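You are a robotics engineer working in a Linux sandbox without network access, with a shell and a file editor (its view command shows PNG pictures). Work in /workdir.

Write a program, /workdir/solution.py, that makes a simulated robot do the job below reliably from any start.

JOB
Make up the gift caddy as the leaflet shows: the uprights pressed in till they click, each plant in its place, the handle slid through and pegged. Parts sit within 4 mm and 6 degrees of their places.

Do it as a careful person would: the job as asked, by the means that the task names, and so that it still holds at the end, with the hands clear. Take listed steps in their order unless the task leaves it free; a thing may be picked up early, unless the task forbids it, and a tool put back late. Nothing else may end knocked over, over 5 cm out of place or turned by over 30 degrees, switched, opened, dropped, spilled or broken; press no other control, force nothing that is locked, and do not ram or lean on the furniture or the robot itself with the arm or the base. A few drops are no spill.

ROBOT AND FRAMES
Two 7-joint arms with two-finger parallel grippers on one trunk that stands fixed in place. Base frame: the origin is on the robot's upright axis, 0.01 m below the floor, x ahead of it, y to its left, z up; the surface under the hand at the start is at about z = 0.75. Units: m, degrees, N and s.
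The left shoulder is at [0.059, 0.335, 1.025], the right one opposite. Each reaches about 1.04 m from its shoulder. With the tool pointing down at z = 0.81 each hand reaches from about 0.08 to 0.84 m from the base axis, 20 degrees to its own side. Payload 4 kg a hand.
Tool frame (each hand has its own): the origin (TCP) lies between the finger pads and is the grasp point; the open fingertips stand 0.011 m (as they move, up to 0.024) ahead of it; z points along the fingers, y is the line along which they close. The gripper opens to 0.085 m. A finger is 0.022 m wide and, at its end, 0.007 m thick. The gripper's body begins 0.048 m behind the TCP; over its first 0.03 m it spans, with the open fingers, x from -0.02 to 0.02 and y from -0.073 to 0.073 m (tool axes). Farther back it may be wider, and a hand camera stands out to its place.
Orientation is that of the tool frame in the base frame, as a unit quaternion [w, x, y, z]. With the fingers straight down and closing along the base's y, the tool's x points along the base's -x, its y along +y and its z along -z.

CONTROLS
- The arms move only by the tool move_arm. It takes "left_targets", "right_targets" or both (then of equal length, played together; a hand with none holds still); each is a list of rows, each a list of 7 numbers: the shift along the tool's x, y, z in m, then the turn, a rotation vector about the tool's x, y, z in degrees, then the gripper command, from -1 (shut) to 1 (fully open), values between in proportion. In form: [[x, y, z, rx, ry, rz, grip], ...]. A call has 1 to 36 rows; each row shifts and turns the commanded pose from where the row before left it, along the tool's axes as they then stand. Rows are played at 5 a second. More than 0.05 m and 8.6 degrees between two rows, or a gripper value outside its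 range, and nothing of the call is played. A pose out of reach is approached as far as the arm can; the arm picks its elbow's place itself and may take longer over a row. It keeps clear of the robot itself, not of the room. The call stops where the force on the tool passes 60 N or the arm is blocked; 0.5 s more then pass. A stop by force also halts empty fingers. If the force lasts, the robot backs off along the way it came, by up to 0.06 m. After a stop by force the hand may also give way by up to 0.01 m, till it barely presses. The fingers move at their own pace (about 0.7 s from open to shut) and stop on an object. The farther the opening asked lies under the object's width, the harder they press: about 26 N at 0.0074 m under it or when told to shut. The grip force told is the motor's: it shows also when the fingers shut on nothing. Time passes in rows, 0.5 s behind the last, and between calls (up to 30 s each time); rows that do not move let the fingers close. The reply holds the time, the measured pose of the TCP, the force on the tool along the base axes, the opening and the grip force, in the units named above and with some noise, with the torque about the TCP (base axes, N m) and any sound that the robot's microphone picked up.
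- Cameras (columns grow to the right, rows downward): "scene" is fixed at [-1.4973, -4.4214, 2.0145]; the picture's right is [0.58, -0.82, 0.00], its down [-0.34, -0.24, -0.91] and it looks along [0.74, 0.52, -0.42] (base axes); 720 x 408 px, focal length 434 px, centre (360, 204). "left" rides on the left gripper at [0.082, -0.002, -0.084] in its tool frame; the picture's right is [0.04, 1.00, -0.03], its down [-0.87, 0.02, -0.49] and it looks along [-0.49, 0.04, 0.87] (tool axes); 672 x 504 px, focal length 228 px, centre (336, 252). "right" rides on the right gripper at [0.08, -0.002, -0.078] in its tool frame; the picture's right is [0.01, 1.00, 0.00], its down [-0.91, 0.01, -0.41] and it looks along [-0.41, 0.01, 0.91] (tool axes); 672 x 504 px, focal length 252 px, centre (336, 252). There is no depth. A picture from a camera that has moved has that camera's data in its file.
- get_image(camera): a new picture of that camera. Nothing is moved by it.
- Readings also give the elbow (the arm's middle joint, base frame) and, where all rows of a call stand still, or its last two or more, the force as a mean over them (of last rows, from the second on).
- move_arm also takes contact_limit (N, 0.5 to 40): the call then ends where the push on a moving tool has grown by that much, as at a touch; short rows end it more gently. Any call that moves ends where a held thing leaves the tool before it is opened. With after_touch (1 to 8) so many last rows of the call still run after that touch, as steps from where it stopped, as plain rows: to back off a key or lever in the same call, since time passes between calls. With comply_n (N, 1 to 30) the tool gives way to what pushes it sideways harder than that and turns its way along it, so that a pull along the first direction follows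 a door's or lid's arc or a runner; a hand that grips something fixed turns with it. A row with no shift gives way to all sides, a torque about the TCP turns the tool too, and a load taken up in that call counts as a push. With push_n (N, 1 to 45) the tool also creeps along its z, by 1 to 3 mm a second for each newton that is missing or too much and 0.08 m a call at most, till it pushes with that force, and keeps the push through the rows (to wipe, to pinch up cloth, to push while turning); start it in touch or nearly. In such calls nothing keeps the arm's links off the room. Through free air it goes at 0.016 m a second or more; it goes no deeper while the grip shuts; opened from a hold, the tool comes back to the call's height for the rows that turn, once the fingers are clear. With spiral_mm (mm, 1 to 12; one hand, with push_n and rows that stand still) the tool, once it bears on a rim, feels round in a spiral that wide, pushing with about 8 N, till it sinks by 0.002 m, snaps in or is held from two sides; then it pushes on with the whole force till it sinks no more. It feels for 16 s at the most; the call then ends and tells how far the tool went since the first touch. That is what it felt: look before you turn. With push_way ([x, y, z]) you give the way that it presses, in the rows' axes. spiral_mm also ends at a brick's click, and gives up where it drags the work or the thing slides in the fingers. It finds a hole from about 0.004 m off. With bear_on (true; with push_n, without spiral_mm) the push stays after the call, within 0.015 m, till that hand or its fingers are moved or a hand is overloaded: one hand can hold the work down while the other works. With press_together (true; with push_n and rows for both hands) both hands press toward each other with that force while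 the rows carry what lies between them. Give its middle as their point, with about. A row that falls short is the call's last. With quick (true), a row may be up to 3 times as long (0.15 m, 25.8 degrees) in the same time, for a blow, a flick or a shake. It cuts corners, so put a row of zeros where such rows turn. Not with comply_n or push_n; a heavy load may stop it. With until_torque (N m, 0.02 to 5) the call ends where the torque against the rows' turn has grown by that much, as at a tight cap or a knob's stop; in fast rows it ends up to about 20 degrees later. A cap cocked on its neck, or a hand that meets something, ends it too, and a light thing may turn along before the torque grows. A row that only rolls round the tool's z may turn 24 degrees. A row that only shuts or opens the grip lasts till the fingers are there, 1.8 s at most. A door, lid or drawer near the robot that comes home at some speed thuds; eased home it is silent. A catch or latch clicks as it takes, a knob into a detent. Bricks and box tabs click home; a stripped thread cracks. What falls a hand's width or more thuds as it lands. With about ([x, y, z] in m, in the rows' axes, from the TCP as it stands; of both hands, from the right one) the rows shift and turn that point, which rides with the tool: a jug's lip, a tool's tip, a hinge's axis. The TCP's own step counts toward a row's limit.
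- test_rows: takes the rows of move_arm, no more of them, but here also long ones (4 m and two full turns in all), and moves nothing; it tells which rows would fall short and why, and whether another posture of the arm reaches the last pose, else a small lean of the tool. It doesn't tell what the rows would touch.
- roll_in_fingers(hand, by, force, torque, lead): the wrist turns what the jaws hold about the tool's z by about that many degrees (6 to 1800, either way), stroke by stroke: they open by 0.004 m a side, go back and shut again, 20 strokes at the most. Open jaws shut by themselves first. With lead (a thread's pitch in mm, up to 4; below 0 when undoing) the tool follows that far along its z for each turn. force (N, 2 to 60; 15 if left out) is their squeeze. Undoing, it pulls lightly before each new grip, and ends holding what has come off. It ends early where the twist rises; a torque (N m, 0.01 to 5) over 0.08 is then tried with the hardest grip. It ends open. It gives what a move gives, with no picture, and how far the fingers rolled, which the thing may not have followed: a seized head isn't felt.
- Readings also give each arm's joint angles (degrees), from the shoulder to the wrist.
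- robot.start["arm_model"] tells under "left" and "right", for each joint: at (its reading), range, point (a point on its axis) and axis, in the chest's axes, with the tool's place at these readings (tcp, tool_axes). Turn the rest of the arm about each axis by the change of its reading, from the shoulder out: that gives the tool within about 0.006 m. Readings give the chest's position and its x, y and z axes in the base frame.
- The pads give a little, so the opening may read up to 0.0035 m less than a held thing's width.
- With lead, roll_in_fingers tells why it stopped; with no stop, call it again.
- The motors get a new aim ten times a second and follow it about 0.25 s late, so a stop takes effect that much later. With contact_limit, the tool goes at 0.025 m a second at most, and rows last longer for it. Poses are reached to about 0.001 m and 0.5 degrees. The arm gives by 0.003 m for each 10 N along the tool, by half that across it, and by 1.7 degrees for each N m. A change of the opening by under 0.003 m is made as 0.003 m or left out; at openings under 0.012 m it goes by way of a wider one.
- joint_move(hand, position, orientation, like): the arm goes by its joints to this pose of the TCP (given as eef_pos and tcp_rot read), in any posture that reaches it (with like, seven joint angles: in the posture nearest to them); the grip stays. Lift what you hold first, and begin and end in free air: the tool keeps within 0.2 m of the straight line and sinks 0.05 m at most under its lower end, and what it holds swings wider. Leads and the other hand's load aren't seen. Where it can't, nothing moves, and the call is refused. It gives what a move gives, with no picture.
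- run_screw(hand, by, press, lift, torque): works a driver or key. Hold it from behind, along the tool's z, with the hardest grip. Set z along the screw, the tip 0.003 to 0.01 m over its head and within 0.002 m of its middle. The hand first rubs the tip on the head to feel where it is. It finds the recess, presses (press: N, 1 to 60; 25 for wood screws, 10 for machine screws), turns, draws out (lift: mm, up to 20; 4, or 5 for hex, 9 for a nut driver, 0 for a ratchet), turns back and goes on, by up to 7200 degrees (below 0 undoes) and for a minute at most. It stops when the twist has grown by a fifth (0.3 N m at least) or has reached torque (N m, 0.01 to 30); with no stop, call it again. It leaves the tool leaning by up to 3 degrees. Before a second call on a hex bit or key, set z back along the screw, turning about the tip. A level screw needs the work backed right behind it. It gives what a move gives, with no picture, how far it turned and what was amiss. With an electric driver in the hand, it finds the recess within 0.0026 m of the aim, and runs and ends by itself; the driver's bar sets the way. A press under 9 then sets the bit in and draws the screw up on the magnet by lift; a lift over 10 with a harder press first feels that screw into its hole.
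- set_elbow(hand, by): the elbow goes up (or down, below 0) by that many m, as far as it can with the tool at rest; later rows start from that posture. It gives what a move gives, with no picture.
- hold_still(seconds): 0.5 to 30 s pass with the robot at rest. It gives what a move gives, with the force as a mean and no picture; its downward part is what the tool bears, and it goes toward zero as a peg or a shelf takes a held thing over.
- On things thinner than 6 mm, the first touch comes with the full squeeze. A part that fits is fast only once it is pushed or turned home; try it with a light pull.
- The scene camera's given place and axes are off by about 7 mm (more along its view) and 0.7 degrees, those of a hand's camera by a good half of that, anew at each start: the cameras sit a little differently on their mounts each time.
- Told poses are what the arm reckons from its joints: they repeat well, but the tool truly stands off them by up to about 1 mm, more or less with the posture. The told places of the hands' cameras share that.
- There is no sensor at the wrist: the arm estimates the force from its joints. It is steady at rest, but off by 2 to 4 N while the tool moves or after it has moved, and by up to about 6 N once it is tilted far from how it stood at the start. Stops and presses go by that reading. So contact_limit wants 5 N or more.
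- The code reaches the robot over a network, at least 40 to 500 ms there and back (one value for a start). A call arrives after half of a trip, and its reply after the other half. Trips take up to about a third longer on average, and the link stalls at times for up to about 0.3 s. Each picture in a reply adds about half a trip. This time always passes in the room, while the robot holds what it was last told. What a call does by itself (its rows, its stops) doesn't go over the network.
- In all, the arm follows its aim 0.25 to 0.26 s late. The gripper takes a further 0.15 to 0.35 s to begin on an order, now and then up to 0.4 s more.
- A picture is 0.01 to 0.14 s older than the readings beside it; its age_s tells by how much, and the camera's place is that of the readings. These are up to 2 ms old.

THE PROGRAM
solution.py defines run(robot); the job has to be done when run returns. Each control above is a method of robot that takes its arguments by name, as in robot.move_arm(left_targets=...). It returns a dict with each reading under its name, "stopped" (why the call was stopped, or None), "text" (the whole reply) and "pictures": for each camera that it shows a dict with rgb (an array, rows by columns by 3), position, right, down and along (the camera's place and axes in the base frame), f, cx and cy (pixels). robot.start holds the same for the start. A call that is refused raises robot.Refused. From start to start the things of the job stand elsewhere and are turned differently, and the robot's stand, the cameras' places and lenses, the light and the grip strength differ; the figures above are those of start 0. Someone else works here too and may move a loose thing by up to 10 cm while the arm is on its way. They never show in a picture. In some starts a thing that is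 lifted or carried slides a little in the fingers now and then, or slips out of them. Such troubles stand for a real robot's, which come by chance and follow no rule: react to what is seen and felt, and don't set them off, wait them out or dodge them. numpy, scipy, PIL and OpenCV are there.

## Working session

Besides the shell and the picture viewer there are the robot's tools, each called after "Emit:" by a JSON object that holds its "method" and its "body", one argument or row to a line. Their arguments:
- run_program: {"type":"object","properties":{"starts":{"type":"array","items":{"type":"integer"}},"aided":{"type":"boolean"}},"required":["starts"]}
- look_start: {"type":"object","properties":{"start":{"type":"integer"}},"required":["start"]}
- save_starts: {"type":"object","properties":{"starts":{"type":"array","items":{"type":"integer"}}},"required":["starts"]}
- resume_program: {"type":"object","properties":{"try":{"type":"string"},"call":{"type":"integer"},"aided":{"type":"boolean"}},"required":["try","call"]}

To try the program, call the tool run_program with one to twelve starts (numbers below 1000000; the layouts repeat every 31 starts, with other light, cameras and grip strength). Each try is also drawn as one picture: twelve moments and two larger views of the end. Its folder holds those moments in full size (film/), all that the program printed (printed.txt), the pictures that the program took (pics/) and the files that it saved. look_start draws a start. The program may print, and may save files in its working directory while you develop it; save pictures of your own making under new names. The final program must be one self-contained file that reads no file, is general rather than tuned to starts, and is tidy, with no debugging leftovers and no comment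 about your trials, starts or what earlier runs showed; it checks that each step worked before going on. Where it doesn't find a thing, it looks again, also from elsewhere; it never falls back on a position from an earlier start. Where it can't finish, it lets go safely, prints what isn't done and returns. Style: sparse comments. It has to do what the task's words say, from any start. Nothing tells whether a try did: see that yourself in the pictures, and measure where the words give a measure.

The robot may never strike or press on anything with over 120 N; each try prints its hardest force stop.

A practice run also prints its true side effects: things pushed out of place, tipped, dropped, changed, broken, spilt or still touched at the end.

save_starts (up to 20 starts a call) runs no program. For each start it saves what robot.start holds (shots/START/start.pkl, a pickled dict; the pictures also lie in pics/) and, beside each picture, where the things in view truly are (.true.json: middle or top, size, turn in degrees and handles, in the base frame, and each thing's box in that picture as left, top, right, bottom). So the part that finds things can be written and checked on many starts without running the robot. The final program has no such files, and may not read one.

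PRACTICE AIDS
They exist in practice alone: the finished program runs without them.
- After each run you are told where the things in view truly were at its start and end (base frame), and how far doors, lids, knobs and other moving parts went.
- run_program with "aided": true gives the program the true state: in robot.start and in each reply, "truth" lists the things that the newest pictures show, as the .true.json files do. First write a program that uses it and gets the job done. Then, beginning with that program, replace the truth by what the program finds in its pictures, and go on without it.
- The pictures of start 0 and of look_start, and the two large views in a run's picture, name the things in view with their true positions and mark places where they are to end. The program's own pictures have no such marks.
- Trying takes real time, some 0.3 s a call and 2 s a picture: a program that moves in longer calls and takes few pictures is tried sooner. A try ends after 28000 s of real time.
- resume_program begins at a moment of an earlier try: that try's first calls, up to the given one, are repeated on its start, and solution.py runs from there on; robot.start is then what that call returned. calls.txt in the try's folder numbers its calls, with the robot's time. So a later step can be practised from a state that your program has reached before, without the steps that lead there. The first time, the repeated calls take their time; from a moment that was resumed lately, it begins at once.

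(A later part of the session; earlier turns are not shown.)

Emit:
{"method": "run_program", "body": {
  "starts": [200,203,206,209,212,214,218,220,223,226,229,232],
  "aided": false
}}

```text
start 200: the program ran to its end; ended at 1083 s after 565 calls; force stops 0; side effects: none; picture: runs/053_start200/film.png
truly, at the start (base frame, m): plant caddy middle [0.69, -0.283, 0.762], turned -72.0 degrees; mini heather middle [0.783, -0.054, 0.81], turned -23.0 degrees; mini cyclamen middle [0.708, 0.156, 0.799], turned -114.0 degrees; mini heather middle [0.561, -0.072, 0.807], turned -100.0 degrees; mini heather middle [0.582, 0.154, 0.807], turned 102.0 degrees; mini cyclamen middle [0.547, 0.05, 0.799], turned -85.0 degrees; mini heather middle [0.759, 0.058, 0.81], turned -121.0 degrees; handle peg middle [0.51, -0.38, 0.764], turned -97.0 degrees; handle peg middle [0.7, -0.546, 0.764], turned 39.0 degrees; handle bar middle [0.502, -0.123, 0.753], turned 90.0 degrees; handle upright middle [0.623, -0.516, 0.837], turned 91.0 degrees; handle upright middle [0.624, -0.578, 0.837], turned 91.0 degrees; parts holder middle [0.624, -0.588, 0.756], turned -89.0 degrees
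truly, at the end (base frame, m): plant caddy middle [0.691, -0.284, 0.762], turned -72.0 degrees; mini heather middle [0.752, -0.332, 0.815], turned -95.0 degrees; mini cyclamen middle [0.651, -0.296, 0.805], turned -155.0 degrees; mini heather middle [0.71, -0.208, 0.813], turned -141.0 degrees; mini heather middle [0.671, -0.357, 0.813], turned 43.0 degrees; mini cyclamen middle [0.73, -0.27, 0.805], turned -123.0 degrees; mini heather middle [0.631, -0.235, 0.815], turned -89.0 degrees; handle peg middle [0.651, -0.161, 0.905], turned -28.0 degrees; handle bar middle [0.69, -0.283, 0.901], turned 108.0 degrees; handle upright middle [0.658, -0.181, 0.839], turned 108.0 degrees; handle upright middle [0.724, -0.386, 0.839], turned 108.0 degrees
truly, parts that move: card punnet right front ear turns from 90 (shut) to 0 (open) degrees: 0 at the start, 0 to 0 on the way, 0 at the end; card punnet right inner wall turns from 90 (shut) to 0 (open) degrees: -0 at the start, -0 to -0 on the way, -0 at the end; card punnet right wall top turns from 90 (shut) to 0 (open) degrees: -0 at the start, -0 to -0 on the way, -0 at the end; card punnet right outer wall turns from 90 (shut) to 0 (open) degrees: 0 at the start, 0 to 0 on the way, 0 at the end
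Setback: the handle slipped out of the fingers
The gift caddy is made up.

start 203: the program ran to its end; ended at 1640 s after 733 calls; force stops 0; side effects: caddy plant3 on the floor; picture: runs/053_start203/film.png
truly, at the start (base frame, m): plant caddy middle [0.639, -0.117, 0.75], turned 3.0 degrees; mini heather middle [0.77, 0.221, 0.799], turned 45.0 degrees; mini cyclamen middle [0.472, 0.192, 0.788], turned 92.0 degrees; mini heather middle [0.537, 0.266, 0.796], turned -154.0 degrees; mini heather middle [0.553, 0.119, 0.796], turned -79.0 degrees; mini cyclamen middle [0.709, 0.07, 0.788], turned -52.0 degrees; mini heather middle [0.583, 0.025, 0.799], turned 138.0 degrees; handle peg middle [0.548, -0.415, 0.751], turned -66.0 degrees; handle peg middle [0.644, -0.54, 0.751], turned 154.0 degrees; handle bar middle [0.447, -0.195, 0.74], turned -90.0 degrees; handle upright middle [0.703, -0.349, 0.827], turned 82.0 degrees; handle upright middle [0.694, -0.412, 0.827], turned 82.0 degrees; parts holder middle [0.693, -0.422, 0.743], turned -98.0 degrees
truly, at the end (base frame, m): plant caddy middle [0.639, -0.117, 0.75], turned 3.0 degrees; mini heather middle [0.704, -0.071, 0.804], turned 32.0 degrees; mini cyclamen middle [0.64, -0.162, 0.794], turned 92.0 degrees; mini heather middle [0.707, -0.157, 0.802], turned 170.0 degrees; mini heather middle [0.843, 0.11, 0.019], turned 141.0 degrees; mini cyclamen middle [0.637, -0.075, 0.794], turned -64.0 degrees; mini heather middle [0.574, -0.165, 0.804], turned 171.0 degrees; handle peg middle [0.548, -0.415, 0.751], turned -66.0 degrees; handle peg middle [0.644, -0.54, 0.751], turned 154.0 degrees; handle bar middle [0.447, -0.195, 0.74], turned -90.0 degrees; handle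 upright middle [0.75, -0.112, 0.829], turned 3.0 degrees; handle upright middle [0.528, -0.122, 0.829], turned -177.0 degrees; baby pumpkin middle [0.518, 0.713, 0.749], turned 66.0 degrees
truly, parts that move: card punnet right inner wall turns from 90 (shut) to 0 (open) degrees: -0 at the start, -0 to -0 on the way, -0 at the end; card punnet right front ear turns from 90 (shut) to 0 (open) degrees: 0 at the start, 0 to 0 on the way, 0 at the end; card punnet right wall top turns from 90 (shut) to 0 (open) degrees: -0 at the start, -0 to -0 on the way, -0 at the end
Setback: the white heather slipped out of the fingers
Setback: the purple heather slipped out of the fingers
Setback: the white heather slipped out of the fingers
Setback: the white heather: no way to take it
Setback: the white heather: out of reach
Setback: the white heather: out of reach
Setback: the white heather: out of reach
Setback: the white heather: not found
Setback: the white heather: not found
Setback: the white heather: not found
Not in place: white heather (step 4), handle (step 5), peg (step 6), peg (step 6)

start 206: the program ran to its end; ended at 1305 s after 665 calls; force stops 0; side effects: none; picture: runs/053_start206/film.png
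truly, at the start (base frame, m): plant caddy middle [0.693, -0.198, 0.772], turned -167.0 degrees; mini heather middle [0.762, 0.195, 0.825], turned -24.0 degrees; mini cyclamen middle [0.653, 0.261, 0.813], turned -44.0 degrees; mini heather middle [0.555, 0.225, 0.822], turned 81.0 degrees; mini heather middle [0.61, 0.149, 0.822], turned -85.0 degrees; mini cyclamen middle [0.765, 0.021, 0.813], turned -122.0 degrees; mini heather middle [0.678, 0.005, 0.825], turned -21.0 degrees; handle peg middle [0.804, -0.435, 0.773], turned -4.0 degrees; handle peg middle [0.574, -0.461, 0.773], turned 23.0 degrees; handle bar middle [0.518, -0.092, 0.761], turned 86.0 degrees; handle upright middle [0.699, -0.412, 0.856], turned 69.0 degrees; handle upright middle [0.673, -0.478, 0.856], turned 69.0 degrees; baby pumpkin middle [0.622, 0.633, 0.769], turned 45.0 degrees; card punnet right front ear middle [0.619, 0.755, 0.751], turned to 0.0 degrees (shut 90.0, open 0.0); baby pumpkin middle [0.704, 0.631, 0.771], turned -29.0 degrees; card punnet right inner wall middle [0.696, 0.687, 0.751], turned to -0.0 degrees (shut 90.0, open 0.0)
truly, at the end (base frame, m): plant caddy middle [0.693, -0.198, 0.772], turned -167.0 degrees; mini heather middle [0.755, -0.136, 0.832], turned -72.0 degrees; mini cyclamen middle [0.683, -0.15, 0.82], turned -87.0 degrees; mini heather middle [0.61, -0.167, 0.829], turned -34.0 degrees; mini heather middle [0.775, -0.228, 0.829], turned -117.0 degrees; mini cyclamen middle [0.702, -0.246, 0.82], turned -133.0 degrees; mini heather middle [0.633, -0.26, 0.832], turned 51.0 degrees; handle peg middle [0.833, -0.167, 0.933], turned 39.0 degrees; handle peg middle [0.552, -0.231, 0.933], turned 50.0 degrees; handle bar middle [0.692, -0.199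, 0.928], turned -167.0 degrees; handle upright middle [0.812, -0.171, 0.858], turned 13.0 degrees; handle upright middle [0.574, -0.225, 0.858], turned 13.0 degrees
truly, parts that move: card punnet right front ear turns from 90 (shut) to 0 (open) degrees: 0 at the start, 0 to 0 on the way, 0 at the end; card punnet right inner wall turns from 90 (shut) to 0 (open) degrees: -0 at the start, -0 to -0 on the way, -0 at the end; card punnet right wall top turns from 90 (shut) to 0 (open) degrees: -0 at the start, -0 to -0 on the way, -0 at the end; card punnet right outer wall turns from 90 (shut) to 0 (open) degrees: 0 at the start, 0 to 0 on the way, 0 at the end; card punnet right back ear turns from 90 (shut) to 0 (open) degrees: -0 at the start, -0 to -0 on the way, -0 at the end; card punnet front wall turns from 90 (shut) to 0 (open) degrees: -0 at the start, -0 to -0 on the way, -0 at the end
Setback: the handle slipped out of the fingers
The gift caddy is made up.

start 209: the program ran to its end; ended at 837 s after 485 calls; force stops 0; side effects: none; picture: runs/053_start209/film.png
truly, at the start (base frame, m): plant caddy middle [0.629, -0.107, 0.753], turned -97.0 degrees; mini heather middle [0.549, 0.205, 0.805], turned 97.0 degrees; mini cyclamen middle [0.423, 0.117, 0.794], turned 172.0 degrees; mini heather middle [0.509, 0.096, 0.802], turned -103.0 degrees; mini heather middle [0.72, 0.237, 0.802], turned -81.0 degrees; mini cyclamen middle [0.582, 0.346, 0.794], turned 175.0 degrees; mini heather middle [0.622, 0.091, 0.805], turned 71.0 degrees; handle peg middle [0.497, -0.488, 0.754], turned -38.0 degrees; handle peg middle [0.511, -0.264, 0.754], turned -43.0 degrees; handle bar middle [0.434, -0.207, 0.742], turned -94.0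 degrees; handle upright middle [0.587, -0.346, 0.836], turned 122.0 degrees; handle upright middle [0.623, -0.405, 0.836], turned 122.0 degrees; parts holder middle [0.629, -0.414, 0.745], turned -58.0 degrees
truly, at the end (base frame, m): plant caddy middle [0.629, -0.107, 0.753], turned -97.0 degrees; mini heather middle [0.667, -0.185, 0.812], turned 16.0 degrees; mini cyclamen middle [0.676, -0.114, 0.8], turned 133.0 degrees; mini heather middle [0.683, -0.041, 0.809], turned -153.0 degrees; mini heather middle [0.574, -0.175, 0.809], turned -119.0 degrees; mini cyclamen middle [0.584, -0.102, 0.8], turned 136.0 degrees; mini heather middle [0.591, -0.03, 0.812], turned 49.0 degrees; handle peg middle [0.611, -0.247, 0.911], turned -15.0 degrees; handle peg middle [0.645, 0.033, 0.911], turned -124.0 degrees; handle bar middle [0.628, -0.107, 0.906], turned -97.0 degrees; handle upright middle [0.643, 0.012, 0.838], turned 83.0 degrees; handle upright middle [0.615, -0.226, 0.838], turned 83.0 degrees; baby pumpkin middle [0.491, 0.748, 0.75], turned 60.0 degrees; corner cap middle [0.483, -1.004, 0.847], turned -91.0 degrees
The gift caddy is made up.

start 212: the program ran to its end; ended at 2316 s after 1129 calls; force stops 0; side effects: none; picture: runs/053_start212/film.png
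truly, at the start (base frame, m): plant caddy middle [0.669, -0.233, 0.761], turned -96.0 degrees; mini heather middle [0.57, 0.067, 0.81], turned 70.0 degrees; mini cyclamen middle [0.487, -0.12, 0.8], turned -22.0 degrees; mini heather middle [0.654, 0.098, 0.807], turned -28.0 degrees; mini heather middle [0.646, 0.226, 0.807], turned 4.0 degrees; mini cyclamen middle [0.522, 0.233, 0.8], turned 23.0 degrees; mini heather middle [0.715, -0.036, 0.81], turned 135.0 degrees; handle peg middle [0.387, -0.419, 0.763], turned 166.0 degrees; handle peg middle [0.461, -0.269, 0.763], turned -38.0 degrees; handle bar middle [0.425, -0.184, 0.751], turned -88.0 degrees; handle upright middle [0.697, -0.497, 0.839], turned 30.0 degrees; handle upright middle [0.64, -0.529, 0.839], turned 30.0 degrees; parts holder middle [0.632, -0.534, 0.754], turned -150.0 degrees
truly, at the end (base frame, m): plant caddy middle [0.647, -0.388, 0.761], turned -95.0 degrees; mini heather middle [0.61, -0.318, 0.816], turned -22.0 degrees; mini heather middle [0.697, -0.323, 0.813], turned 30.0 degrees; mini cyclamen middle [0.603, -0.383, 0.806], turned -33.0 degrees; handle peg middle [0.637, -0.519, 0.909], turned 101.0 degrees; handle bar middle [0.648, -0.388, 0.905], turned -95.0 degrees; handle upright middle [0.656, -0.276, 0.841], turned 85.0 degrees; handle upright middle [0.638, -0.5, 0.841], turned -94.0 degrees; card punnet right front ear middle [0.531, 0.763, 0.743], turned to 0.0 degrees (shut 90.0, open 0.0)
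truly, parts that move: card punnet right inner wall turns from 90 (shut) to 0 (open) degrees: -0 at the start, -0 to -0 on the way, -0 at the end; card punnet right front ear turns from 90 (shut) to 0 (open) degrees: 0 at the start, 0 to 0 on the way, 0 at the end; card punnet right wall top turns from 90 (shut) to 0 (open) degrees: -0 at the start, -0 to -0 on the way, -0 at the end; card punnet front wall turns from 90 (shut) to 0 (open) degrees: -0 at the start, -0 to -0 on the way, -0 at the end; card punnet right outer wall turns from 90 (shut) to 0 (open) degrees: 0 at the start, 0 to 0 on the way, 0 at the end
Setback: the upright slipped out of the fingers
Setback: the purple heather slipped out of the fingers
Setback: the caddy isn't where it was
Setback: the red cyclamen slipped out of the fingers
Setback: no view of the work
Setback: no way for the right hand
Setback: no view of the work
Setback: no view of the work
The gift caddy is made up.

start 214: the program ran to its end; ended at 1821 s after 842 calls; force stops 0; side effects: none; picture: runs/053_start214/film.png
truly, at the start (base frame, m): plant caddy middle [0.709, -0.257, 0.76], turned -96.0 degrees; mini heather middle [0.731, 0.008, 0.812], turned -3.0 degrees; mini cyclamen middle [0.498, 0.041, 0.801], turned -101.0 degrees; mini heather middle [0.585, -0.076, 0.809], turned -40.0 degrees; mini heather middle [0.514, 0.154, 0.809], turned -68.0 degrees; mini cyclamen middle [0.57, 0.022, 0.801], turned -58.0 degrees; mini heather middle [0.67, 0.13, 0.812], turned -20.0 degrees; handle peg middle [0.452, -0.352, 0.761], turned 159.0 degrees; handle peg middle [0.692, -0.728, 0.761], turned 11.0 degrees; handle bar middle [0.552, -0.303, 0.749], turned -87.0 degrees; handle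 upright middle [0.609, -0.495, 0.842], turned 113.0 degrees; handle upright middle [0.636, -0.558, 0.842], turned 113.0 degrees; parts holder middle [0.641, -0.568, 0.752], turned -67.0 degrees
truly, at the end (base frame, m): plant caddy middle [0.709, -0.257, 0.76], turned -96.0 degrees; mini heather middle [0.749, -0.334, 0.818], turned -69.0 degrees; mini cyclamen middle [0.756, -0.26, 0.807], turned -111.0 degrees; mini heather middle [0.763, -0.192, 0.815], turned -76.0 degrees; mini heather middle [0.655, -0.326, 0.815], turned -134.0 degrees; mini cyclamen middle [0.662, -0.252, 0.807], turned -79.0 degrees; mini heather middle [0.671, -0.181, 0.818], turned -11.0 degrees; handle peg middle [0.722, -0.117, 0.918], turned 124.0 degrees; handle bar middle [0.709, -0.257, 0.913], turned -96.0 degrees; handle upright middle [0.698, -0.377, 0.844], turned 84.0 degrees; handle upright middle [0.721, -0.138, 0.844], turned 84.0 degrees
truly, parts that move: card punnet right front ear turns from 90 (shut) to 0 (open) degrees: 0 at the start, 0 to 0 on the way, 0 at the end; card punnet right inner wall turns from 90 (shut) to 0 (open) degrees: -0 at the start, -0 to -0 on the way, -0 at the end; card punnet right wall top turns from 90 (shut) to 0 (open) degrees: -0 at the start, -0 to -0 on the way, -0 at the end; card punnet right outer wall turns from 90 (shut) to 0 (open) degrees: 0 at the start, 0 to 0 on the way, 0 at the end
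Setback: the peg slipped out of the fingers
Setback: the peg: no way to take it
Setback: the peg: no way to take it
Setback: the peg: out of reach
Setback: the peg: out of reach
Setback: the peg: out of reach
Setback: the peg: out of reach
Setback: the peg: out of reach
Setback: the peg: out of reach
Not in place: peg (step 6)

start 218: the program ran to its end; ended at 1520 s after 748 calls; force stops 0; side effects: none; picture: runs/053_start218/film.png
truly, at the start (base frame, m): plant caddy middle [0.61, -0.205, 0.753], turned -93.0 degrees; mini heather middle [0.44, 0.011, 0.802], turned -22.0 degrees; mini cyclamen middle [0.604, -0.006, 0.792], turned 125.0 degrees; mini heather middle [0.698, 0.143, 0.8], turned -165.0 degrees; mini heather middle [0.807, 0.125, 0.8], turned -145.0 degrees; mini cyclamen middle [0.498, 0.123, 0.792], turned 52.0 degrees; mini heather middle [0.748, -0.031, 0.802], turned -16.0 degrees; handle peg middle [0.491, -0.299, 0.755], turned -123.0 degrees; handle peg middle [0.6, -0.456, 0.755], turned -27.0 degrees; handle bar middle [0.44, -0.33, 0.744], turned -97.0 degrees; handle upright middle [0.524, -0.45, 0.83], turned -108.0 degrees; handle upright middle [0.506, -0.512, 0.83], turned 74.0 degrees; baby pumpkin middle [0.504, 0.616, 0.752], turned 33.0 degrees; card punnet right front ear middle [0.532, 0.733, 0.735], turned to 0.0 degrees (shut 90.0, open 0.0); card punnet right inner wall middle [0.608, 0.665, 0.735], turned to -0.0 degrees (shut 90.0, open 0.0); card punnet right wall top middle [0.609, 0.694, 0.735], turned to -0.0 degrees (shut 90.0, open 0.0)
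truly, at the end (base frame, m): plant caddy middle [0.61, -0.205, 0.753], turned -94.0 degrees; mini heather middle [0.648, -0.275, 0.808], turned -41.0 degrees; mini cyclamen middle [0.655, -0.209, 0.798], turned 106.0 degrees; mini heather middle [0.659, -0.143, 0.805], turned -118.0 degrees; mini heather middle [0.564, -0.269, 0.805], turned 178.0 degrees; mini cyclamen middle [0.567, -0.202, 0.798], turned 18.0 degrees; mini heather middle [0.571, -0.136, 0.808], turned 5.0 degrees; handle peg middle [0.603, -0.337, 0.901], turned 158.0 degrees; handle peg middle [0.619, -0.074, 0.901], turned 165.0 degrees; handle bar middle [0.61, -0.206, 0.896], turned -93.0 degrees; handle upright middle [0.618, -0.094, 0.833], turned -94.0 degrees; handle upright middle [0.603, -0.317, 0.833], turned 86.0 degrees; baby pumpkin middle [0.504, 0.616, 0.752], turned 33.0 degrees; card punnet right front ear middle [0.532, 0.733, 0.735], turned to 0.0 degrees (shut 90.0, open 0.0)
truly, parts that move: card punnet right front ear turns from 90 (shut) to 0 (open) degrees: 0 at the start, 0 to 0 on the way, 0 at the end; card punnet right inner wall turns from 90 (shut) to 0 (open) degrees: -0 at the start, -0 to -0 on the way, -0 at the end; card punnet right wall top turns from 90 (shut) to 0 (open) degrees: -0 at the start, -0 to -0 on the way, -0 at the end; card punnet right outer wall turns from 90 (shut) to 0 (open) degrees: 0 at the start, 0 to 0 on the way, 0 at the end; card punnet right back ear turns from 90 (shut) to 0 (open) degrees: -0 at the start, -0 to -0 on the way, -0 at the end
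Setback: the white heather slipped out of the fingers
Setback: the purple heather slipped out of the fingers
Setback: the purple heather slipped out of the fingers
The gift caddy is made up.

start 220: the program ran to its end; ended at 1057 s after 557 calls; force stops 0; side effects: none; picture: runs/053_start220/film.png
truly, at the start (base frame, m): plant caddy middle [0.734, -0.163, 0.766], turned 89.0 degrees; mini heather middle [0.577, -0.23, 0.818], turned -30.0 degrees; mini cyclamen middle [0.539, 0.067, 0.807], turned -176.0 degrees; mini heather middle [0.787, 0.115, 0.815], turned 59.0 degrees; mini heather middle [0.724, 0.224, 0.815], turned -171.0 degrees; mini cyclamen middle [0.585, -0.014, 0.807], turned -49.0 degrees; mini heather middle [0.66, 0.022, 0.818], turned -120.0 degrees; handle peg middle [0.732, -0.423, 0.768], turned 46.0 degrees; handle peg middle [0.56, -0.381, 0.768], turned 33.0 degrees; handle bar middle [0.519, -0.2, 0.756], turned -83.0 degrees; handle upright middle [0.641, -0.42, 0.848], turned 99.0 degrees; handle upright middle [0.652, -0.487, 0.848], turned 99.0 degrees
truly, at the end (base frame, m): plant caddy middle [0.735, -0.163, 0.766], turned 89.0 degrees; mini heather middle [0.779, -0.236, 0.825], turned -2.0 degrees; mini cyclamen middle [0.782, -0.164, 0.813], turned -178.0 degrees; mini heather middle [0.687, -0.232, 0.822], turned -52.0 degrees; mini heather middle [0.783, -0.092, 0.822], turned -149.0 degrees; mini cyclamen middle [0.687, -0.161, 0.813], turned -65.0 degrees; mini heather middle [0.691, -0.092, 0.825], turned -137.0 degrees; handle peg middle [0.732, -0.304, 0.923], turned -44.0 degrees; handle bar middle [0.735, -0.165, 0.918], turned -91.0 degrees; handle upright middle [0.737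, -0.044, 0.851], turned 89.0 degrees; handle upright middle [0.732, -0.282, 0.851], turned 89.0 degrees; baby pumpkin middle [0.461, 0.616, 0.764], turned 99.0 degrees; card punnet right front ear middle [0.479, 0.763, 0.747], turned to 0.0 degrees (shut 90.0, open 0.0); card punnet front wall middle [0.466, 0.885, 0.747], turned to -0.0 degrees (shut 90.0, open 0.0)
truly, parts that move: card punnet right front ear turns from 90 (shut) to 0 (open) degrees: 0 at the start, 0 to 0 on the way, 0 at the end; card punnet right inner wall turns from 90 (shut) to 0 (open) degrees: -0 at the start, -0 to -0 on the way, -0 at the end; card punnet front wall turns from 90 (shut) to 0 (open) degrees: -0 at the start, -0 to -0 on the way, -0 at the end; card punnet right wall top turns from 90 (shut) to 0 (open) degrees: -0 at the start, -0 to -0 on the way, -0 at the end
The gift caddy is made up.

start 223: the program ran to its end; ended at 1236 s after 638 calls; force stops 0; side effects: none; picture: runs/053_start223/film.png
truly, at the start (base frame, m): plant caddy middle [0.64, -0.187, 0.753], turned 134.0 degrees; mini heather middle [0.613, 0.13, 0.805], turned -142.0 degrees; mini cyclamen middle [0.627, 0.264, 0.794], turned -149.0 degrees; mini heather middle [0.645, 0.013, 0.802], turned -165.0 degrees; mini heather middle [0.776, 0.147, 0.802], turned -36.0 degrees; mini cyclamen middle [0.537, 0.282, 0.794], turned 156.0 degrees; mini heather middle [0.528, 0.11, 0.805], turned -31.0 degrees; handle peg middle [0.671, -0.492, 0.754], turned 137.0 degrees; handle peg middle [0.463, -0.374, 0.754], turned -4.0 degrees; handle bar middle [0.452, -0.188, 0.742], turned -96.0 degrees; handle upright middle [0.552, -0.388, 0.835], turned 100.0 degrees;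 handle upright middle [0.564, -0.456, 0.835], turned 100.0 degrees; parts holder middle [0.566, -0.466, 0.745], turned -80.0 degrees
truly, at the end (base frame, m): plant caddy middle [0.64, -0.187, 0.753], turned 134.0 degrees; mini heather middle [0.557, -0.169, 0.811], turned -129.0 degrees; mini cyclamen middle [0.607, -0.218, 0.8], turned -128.0 degrees; mini heather middle [0.622, -0.103, 0.808], turned -131.0 degrees; mini heather middle [0.659, -0.273, 0.808], turned -102.0 degrees; mini cyclamen middle [0.673, -0.156, 0.8], turned 110.0 degrees; mini heather middle [0.725, -0.207, 0.811], turned -62.0 degrees; handle peg middle [0.542, -0.087, 0.911], turned 109.0 degrees; handle bar middle [0.641, -0.188, 0.906], turned -45.0 degrees; handle upright middle [0.556, -0.101, 0.838], turned 134.0 degrees; handle upright middle [0.724, -0.273, 0.838], turned 134.0 degrees
truly, parts that move: card punnet right front ear turns from 90 (shut) to 0 (open) degrees: 0 at the start, 0 to 0 on the way, 0 at the end; card punnet right inner wall turns from 90 (shut) to 0 (open) degrees: -0 at the start, -0 to -0 on the way, -0 at the end; card punnet right outer wall turns from 90 (shut) to 0 (open) degrees: 0 at the start, 0 to 0 on the way, 0 at the end
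Setback: the white heather slipped out of the fingers
Setback: the red cyclamen slipped out of the fingers
The gift caddy is made up.

start 226: the program ran to its end; ended at 1223 s after 560 calls; force stops 0; side effects: none; picture: runs/053_start226/film.png
truly, at the start (base frame, m): plant caddy middle [0.655, -0.126, 0.753], turned 94.0 degrees; mini heather middle [0.686, 0.151, 0.805], turned 75.0 degrees; mini cyclamen middle [0.494, 0.12, 0.794], turned 71.0 degrees; mini heather middle [0.598, 0.111, 0.802], turned 154.0 degrees; mini heather middle [0.633, 0.321, 0.802], turned 177.0 degrees; mini cyclamen middle [0.69, 0.057, 0.794], turned -81.0 degrees; mini heather middle [0.719, 0.262, 0.805], turned 178.0 degrees; handle peg middle [0.53, -0.53, 0.754], turned 10.0 degrees; handle peg middle [0.607, -0.373, 0.754], turned -66.0 degrees; handle bar middle [0.49, -0.135, 0.742], turned -86.0 degrees; handle upright middle [0.713, -0.327, 0.835], turned 89.0 degrees; handle upright middle [0.711, -0.396, 0.835], turned 89.0 degrees; parts holder middle [0.711, -0.406, 0.745], turned -91.0 degrees
truly, at the end (base frame, m): plant caddy middle [0.655, -0.127, 0.753], turned 94.0 degrees; mini heather middle [0.705, -0.196, 0.811], turned -38.0 degrees; mini cyclamen middle [0.702, -0.122, 0.8], turned 15.0 degrees; mini heather middle [0.696, -0.051, 0.808], turned 128.0 degrees; mini heather middle [0.614, -0.2, 0.808], turned 121.0 degrees; mini cyclamen middle [0.609, -0.13, 0.8], turned -78.0 degrees; mini heather middle [0.604, -0.057, 0.811], turned -153.0 degrees; handle peg middle [0.646, 0.014, 0.91], turned 13.0 degrees; handle bar middle [0.655, -0.127, 0.906], turned -86.0 degrees; handle upright middle [0.663, -0.246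, 0.837], turned 94.0 degrees; handle upright middle [0.648, -0.007, 0.837], turned 94.0 degrees; baby pumpkin middle [0.479, 0.677, 0.75], turned 20.0 degrees; card punnet right front ear middle [0.513, 0.829, 0.733], turned to 0.0 degrees (shut 90.0, open 0.0)
truly, parts that move: card punnet right front ear turns from 90 (shut) to 0 (open) degrees: 0 at the start, 0 to 0 on the way, 0 at the end; card punnet right inner wall turns from 90 (shut) to 0 (open) degrees: -0 at the start, -0 to -0 on the way, -0 at the end; card punnet right wall top turns from 90 (shut) to 0 (open) degrees: -0 at the start, -0 to -0 on the way, -0 at the end; card punnet right outer wall turns from 90 (shut) to 0 (open) degrees: 0 at the start, 0 to 0 on the way, 0 at the end
Setback: the handle is gone from its place
The gift caddy is made up.

start 229: the program ran to its end; ended at 843 s after 496 calls; force stops 0; side effects: none; picture: runs/053_start229/film.png
truly, at the start (base frame, m): plant caddy middle [0.561, -0.303, 0.758], turned 15.0 degrees; mini heather middle [0.564, -0.122, 0.804], turned -41.0 degrees; mini cyclamen middle [0.474, 0.079, 0.794], turned -13.0 degrees; mini heather middle [0.763, -0.011, 0.802], turned -8.0 degrees; mini heather middle [0.698, -0.072, 0.802], turned 160.0 degrees; mini cyclamen middle [0.567, -0.008, 0.794], turned -99.0 degrees; mini heather middle [0.423, 0.207, 0.804], turned -117.0 degrees; handle peg middle [0.519, -0.452, 0.759], turned 75.0 degrees; handle peg middle [0.658, -0.539, 0.759], turned 24.0 degrees; handle bar middle [0.391, -0.203, 0.749], turned -98.0 degrees; handle upright middle [0.422, -0.491, 0.831], turned 80.0 degrees; handle upright middle [0.413, -0.551, 0.831], turned 82.0 degrees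; parts holder middle [0.412, -0.561, 0.752], turned -98.0 degrees; baby pumpkin middle [0.599, 0.469, 0.761], turned -14.0 degrees
truly, at the end (base frame, m): plant caddy middle [0.562, -0.303, 0.758], turned 16.0 degrees; mini heather middle [0.512, -0.359, 0.81], turned -40.0 degrees; mini cyclamen middle [0.551, -0.263, 0.8], turned -43.0 degrees; mini heather middle [0.49, -0.282, 0.807], turned -154.0 degrees; mini heather middle [0.633, -0.326, 0.807], turned 161.0 degrees; mini cyclamen middle [0.573, -0.342, 0.8], turned -129.0 degrees; mini heather middle [0.612, -0.246, 0.81], turned -176.0 degrees; handle peg middle [0.441, -0.337, 0.897], turned 151.0 degrees; handle bar middle [0.562, -0.303, 0.893], turned -164.0 degrees; handle upright middle [0.46, -0.331, 0.833], turned 16.0 degrees; handle upright middle [0.663, -0.275, 0.833], turned -164.0 degrees; parts holder middle [0.412, -0.561, 0.752], turned -98.0 degrees; baby pumpkin middle [0.49, 0.567, 0.758], turned 99.0 degrees; card punnet right front ear middle [0.526, 0.683, 0.741], turned to 0.0 degrees (shut 90.0, open 0.0); card punnet front wall middle [0.535, 0.806, 0.741], turned to -0.0 degrees (shut 90.0, open 0.0)
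truly, parts that move: card punnet right inner wall turns from 90 (shut) to 0 (open) degrees: -0 at the start, -0 to -0 on the way, -0 at the end; card punnet right wall top turns from 90 (shut) to 0 (open) degrees: -0 at the start, -0 to -0 on the way, -0 at the end; card punnet right front ear turns from 90 (shut) to 0 (open) degrees: 0 at the start, 0 to 0 on the way, 0 at the end; card punnet front wall turns from 90 (shut) to 0 (open) degrees: -0 at the start, -0 to -0 on the way, -0 at the end; card punnet right outer wall turns from 90 (shut) to 0 (open) degrees: 0 at the start, 0 to 0 on the way, 0 at the end
The gift caddy is made up.

start 232: the program ran to its end; ended at 1018 s after 512 calls; force stops 0; side effects: none; picture: runs/053_start232/film.png
truly, at the start (base frame, m): plant caddy middle [0.659, -0.093, 0.761], turned -102.0 degrees; mini heather middle [0.699, 0.135, 0.809], turned -141.0 degrees; mini cyclamen middle [0.522, 0.277, 0.799], turned -122.0 degrees; mini heather middle [0.544, 0.08, 0.806], turned 176.0 degrees; mini heather middle [0.593, 0.237, 0.806], turned 89.0 degrees; mini cyclamen middle [0.682, 0.334, 0.799], turned 121.0 degrees; mini heather middle [0.548, 0.374, 0.809], turned -88.0 degrees; handle peg middle [0.788, -0.127, 0.763], turned -40.0 degrees; handle peg middle [0.663, -0.517, 0.763], turned 124.0 degrees; handle bar middle [0.526, -0.179, 0.752], turned 91.0 degrees; handle upright middle [0.732, -0.319, 0.836], turned 73.0 degrees; handle upright middle [0.713, -0.379, 0.836], turned 73.0 degrees; parts holder middle [0.711, -0.388, 0.755], turned -107.0 degrees
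truly, at the end (base frame, m): plant caddy middle [0.659, -0.091, 0.761], turned -102.0 degrees; mini heather middle [0.685, -0.165, 0.815], turned -140.0 degrees; mini cyclamen middle [0.699, -0.1, 0.804], turned -71.0 degrees; mini heather middle [0.714, -0.037, 0.812], turned 149.0 degrees; mini heather middle [0.602, -0.147, 0.812], turned 100.0 degrees; mini cyclamen middle [0.618, -0.084, 0.804], turned 50.0 degrees; mini heather middle [0.631, -0.019, 0.815], turned -160.0 degrees; handle peg middle [0.686, 0.035, 0.905], turned 127.0 degrees; handle bar middle [0.659, -0.091, 0.901], turned 78.0 degrees; handle upright middle [0.682, 0.015, 0.838], turned 78.0 degrees; handle upright middle [0.636, -0.198, 0.838], turned 78.0 degrees; baby pumpkin middle [0.543, 0.714, 0.761], turned 89.0 degrees
truly, parts that move: card punnet right inner wall turns from 90 (shut) to 0 (open) degrees: -0 at the start, -0 to -0 on the way, -0 at the end; card punnet right wall top turns from 90 (shut) to 0 (open) degrees: -0 at the start, -0 to -0 on the way, -0 at the end
The gift caddy is made up.
```

```bash
cd /workdir; cmp solution.py dev/bak/final2/solution.py && echo same; ls runs/053_start212 runs/053_start212/film; ls runs/053_start212/pics | wc -l; cat dev/endview.py; head -5 runs/053_start212/calls.txt
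```

```text
same
runs/053_start212:
calls.txt
film
film.png
pics
printed.txt
solution.py

runs/053_start212/film:
00_0s.png
01_64s.png
02_131s.png
03_207s.png
04_345s.png
05_530s.png
06_833s.png
07_1037s.png
08_1280s.png
09_1578s.png
10_1945s.png
11_2316s.png
464
import sys, glob, json, re, cv2, numpy as np
# endview.py RUN:x,y,z ...  -> /tmp/e.png (two rectified close-ups of the caddy from the last survey)
tiles=[]
for arg in sys.argv[1:]:
    run,c=arg.split(':'); c=np.array(eval(c))+(0,0,0.075)
    P=sorted(glob.glob(f'/workdir/runs/{run}/pics/*.png'),key=lambda p:int(re.findall(r'(\d+)_\w+\.png',p)[0]))[-13:]
    for p in (P[0],P[-2]):
        j=json.load(open(p[:-3]+'json')); im=cv2.imread(p); e=np.array(j['position'])
        R=np.array([j['right'],j['down'],j['along']]); K=np.array([[j['f'],0,j['cx']],[0,j['f'],j['cy']],[0,0,1]])
        z=(c-e)/np.linalg.norm(c-e); x=np.cross(z,(0,0,1)); x/=np.linalg.norm(x); V=np.array([x,np.cross(z,x),z])
        f=np.linalg.norm(c-e)*820; K2=np.array([[f,0,165],[0,f,150],[0,0,1]])
        t=cv2.warpPerspective(im,K2@V@R.T@np.linalg.inv(K),(330,280),flags=cv2.INTER_CUBIC)
        cv2.putText(t,run,(3,14),0,0.5,(0,255,255),1); tiles.append(t)
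while len(tiles)%4: tiles.append(tiles[0]*0)
cv2.imwrite('/tmp/e.png',np.vstack([np.hstack(tiles[i:i+4]) for i in range(0,len(tiles),4)]))
1 1.0 s move_arm
2 1.9 s move_arm
3 4.9 s joint_move
4 7.6 s joint_move
5 11.0 s joint_move
```

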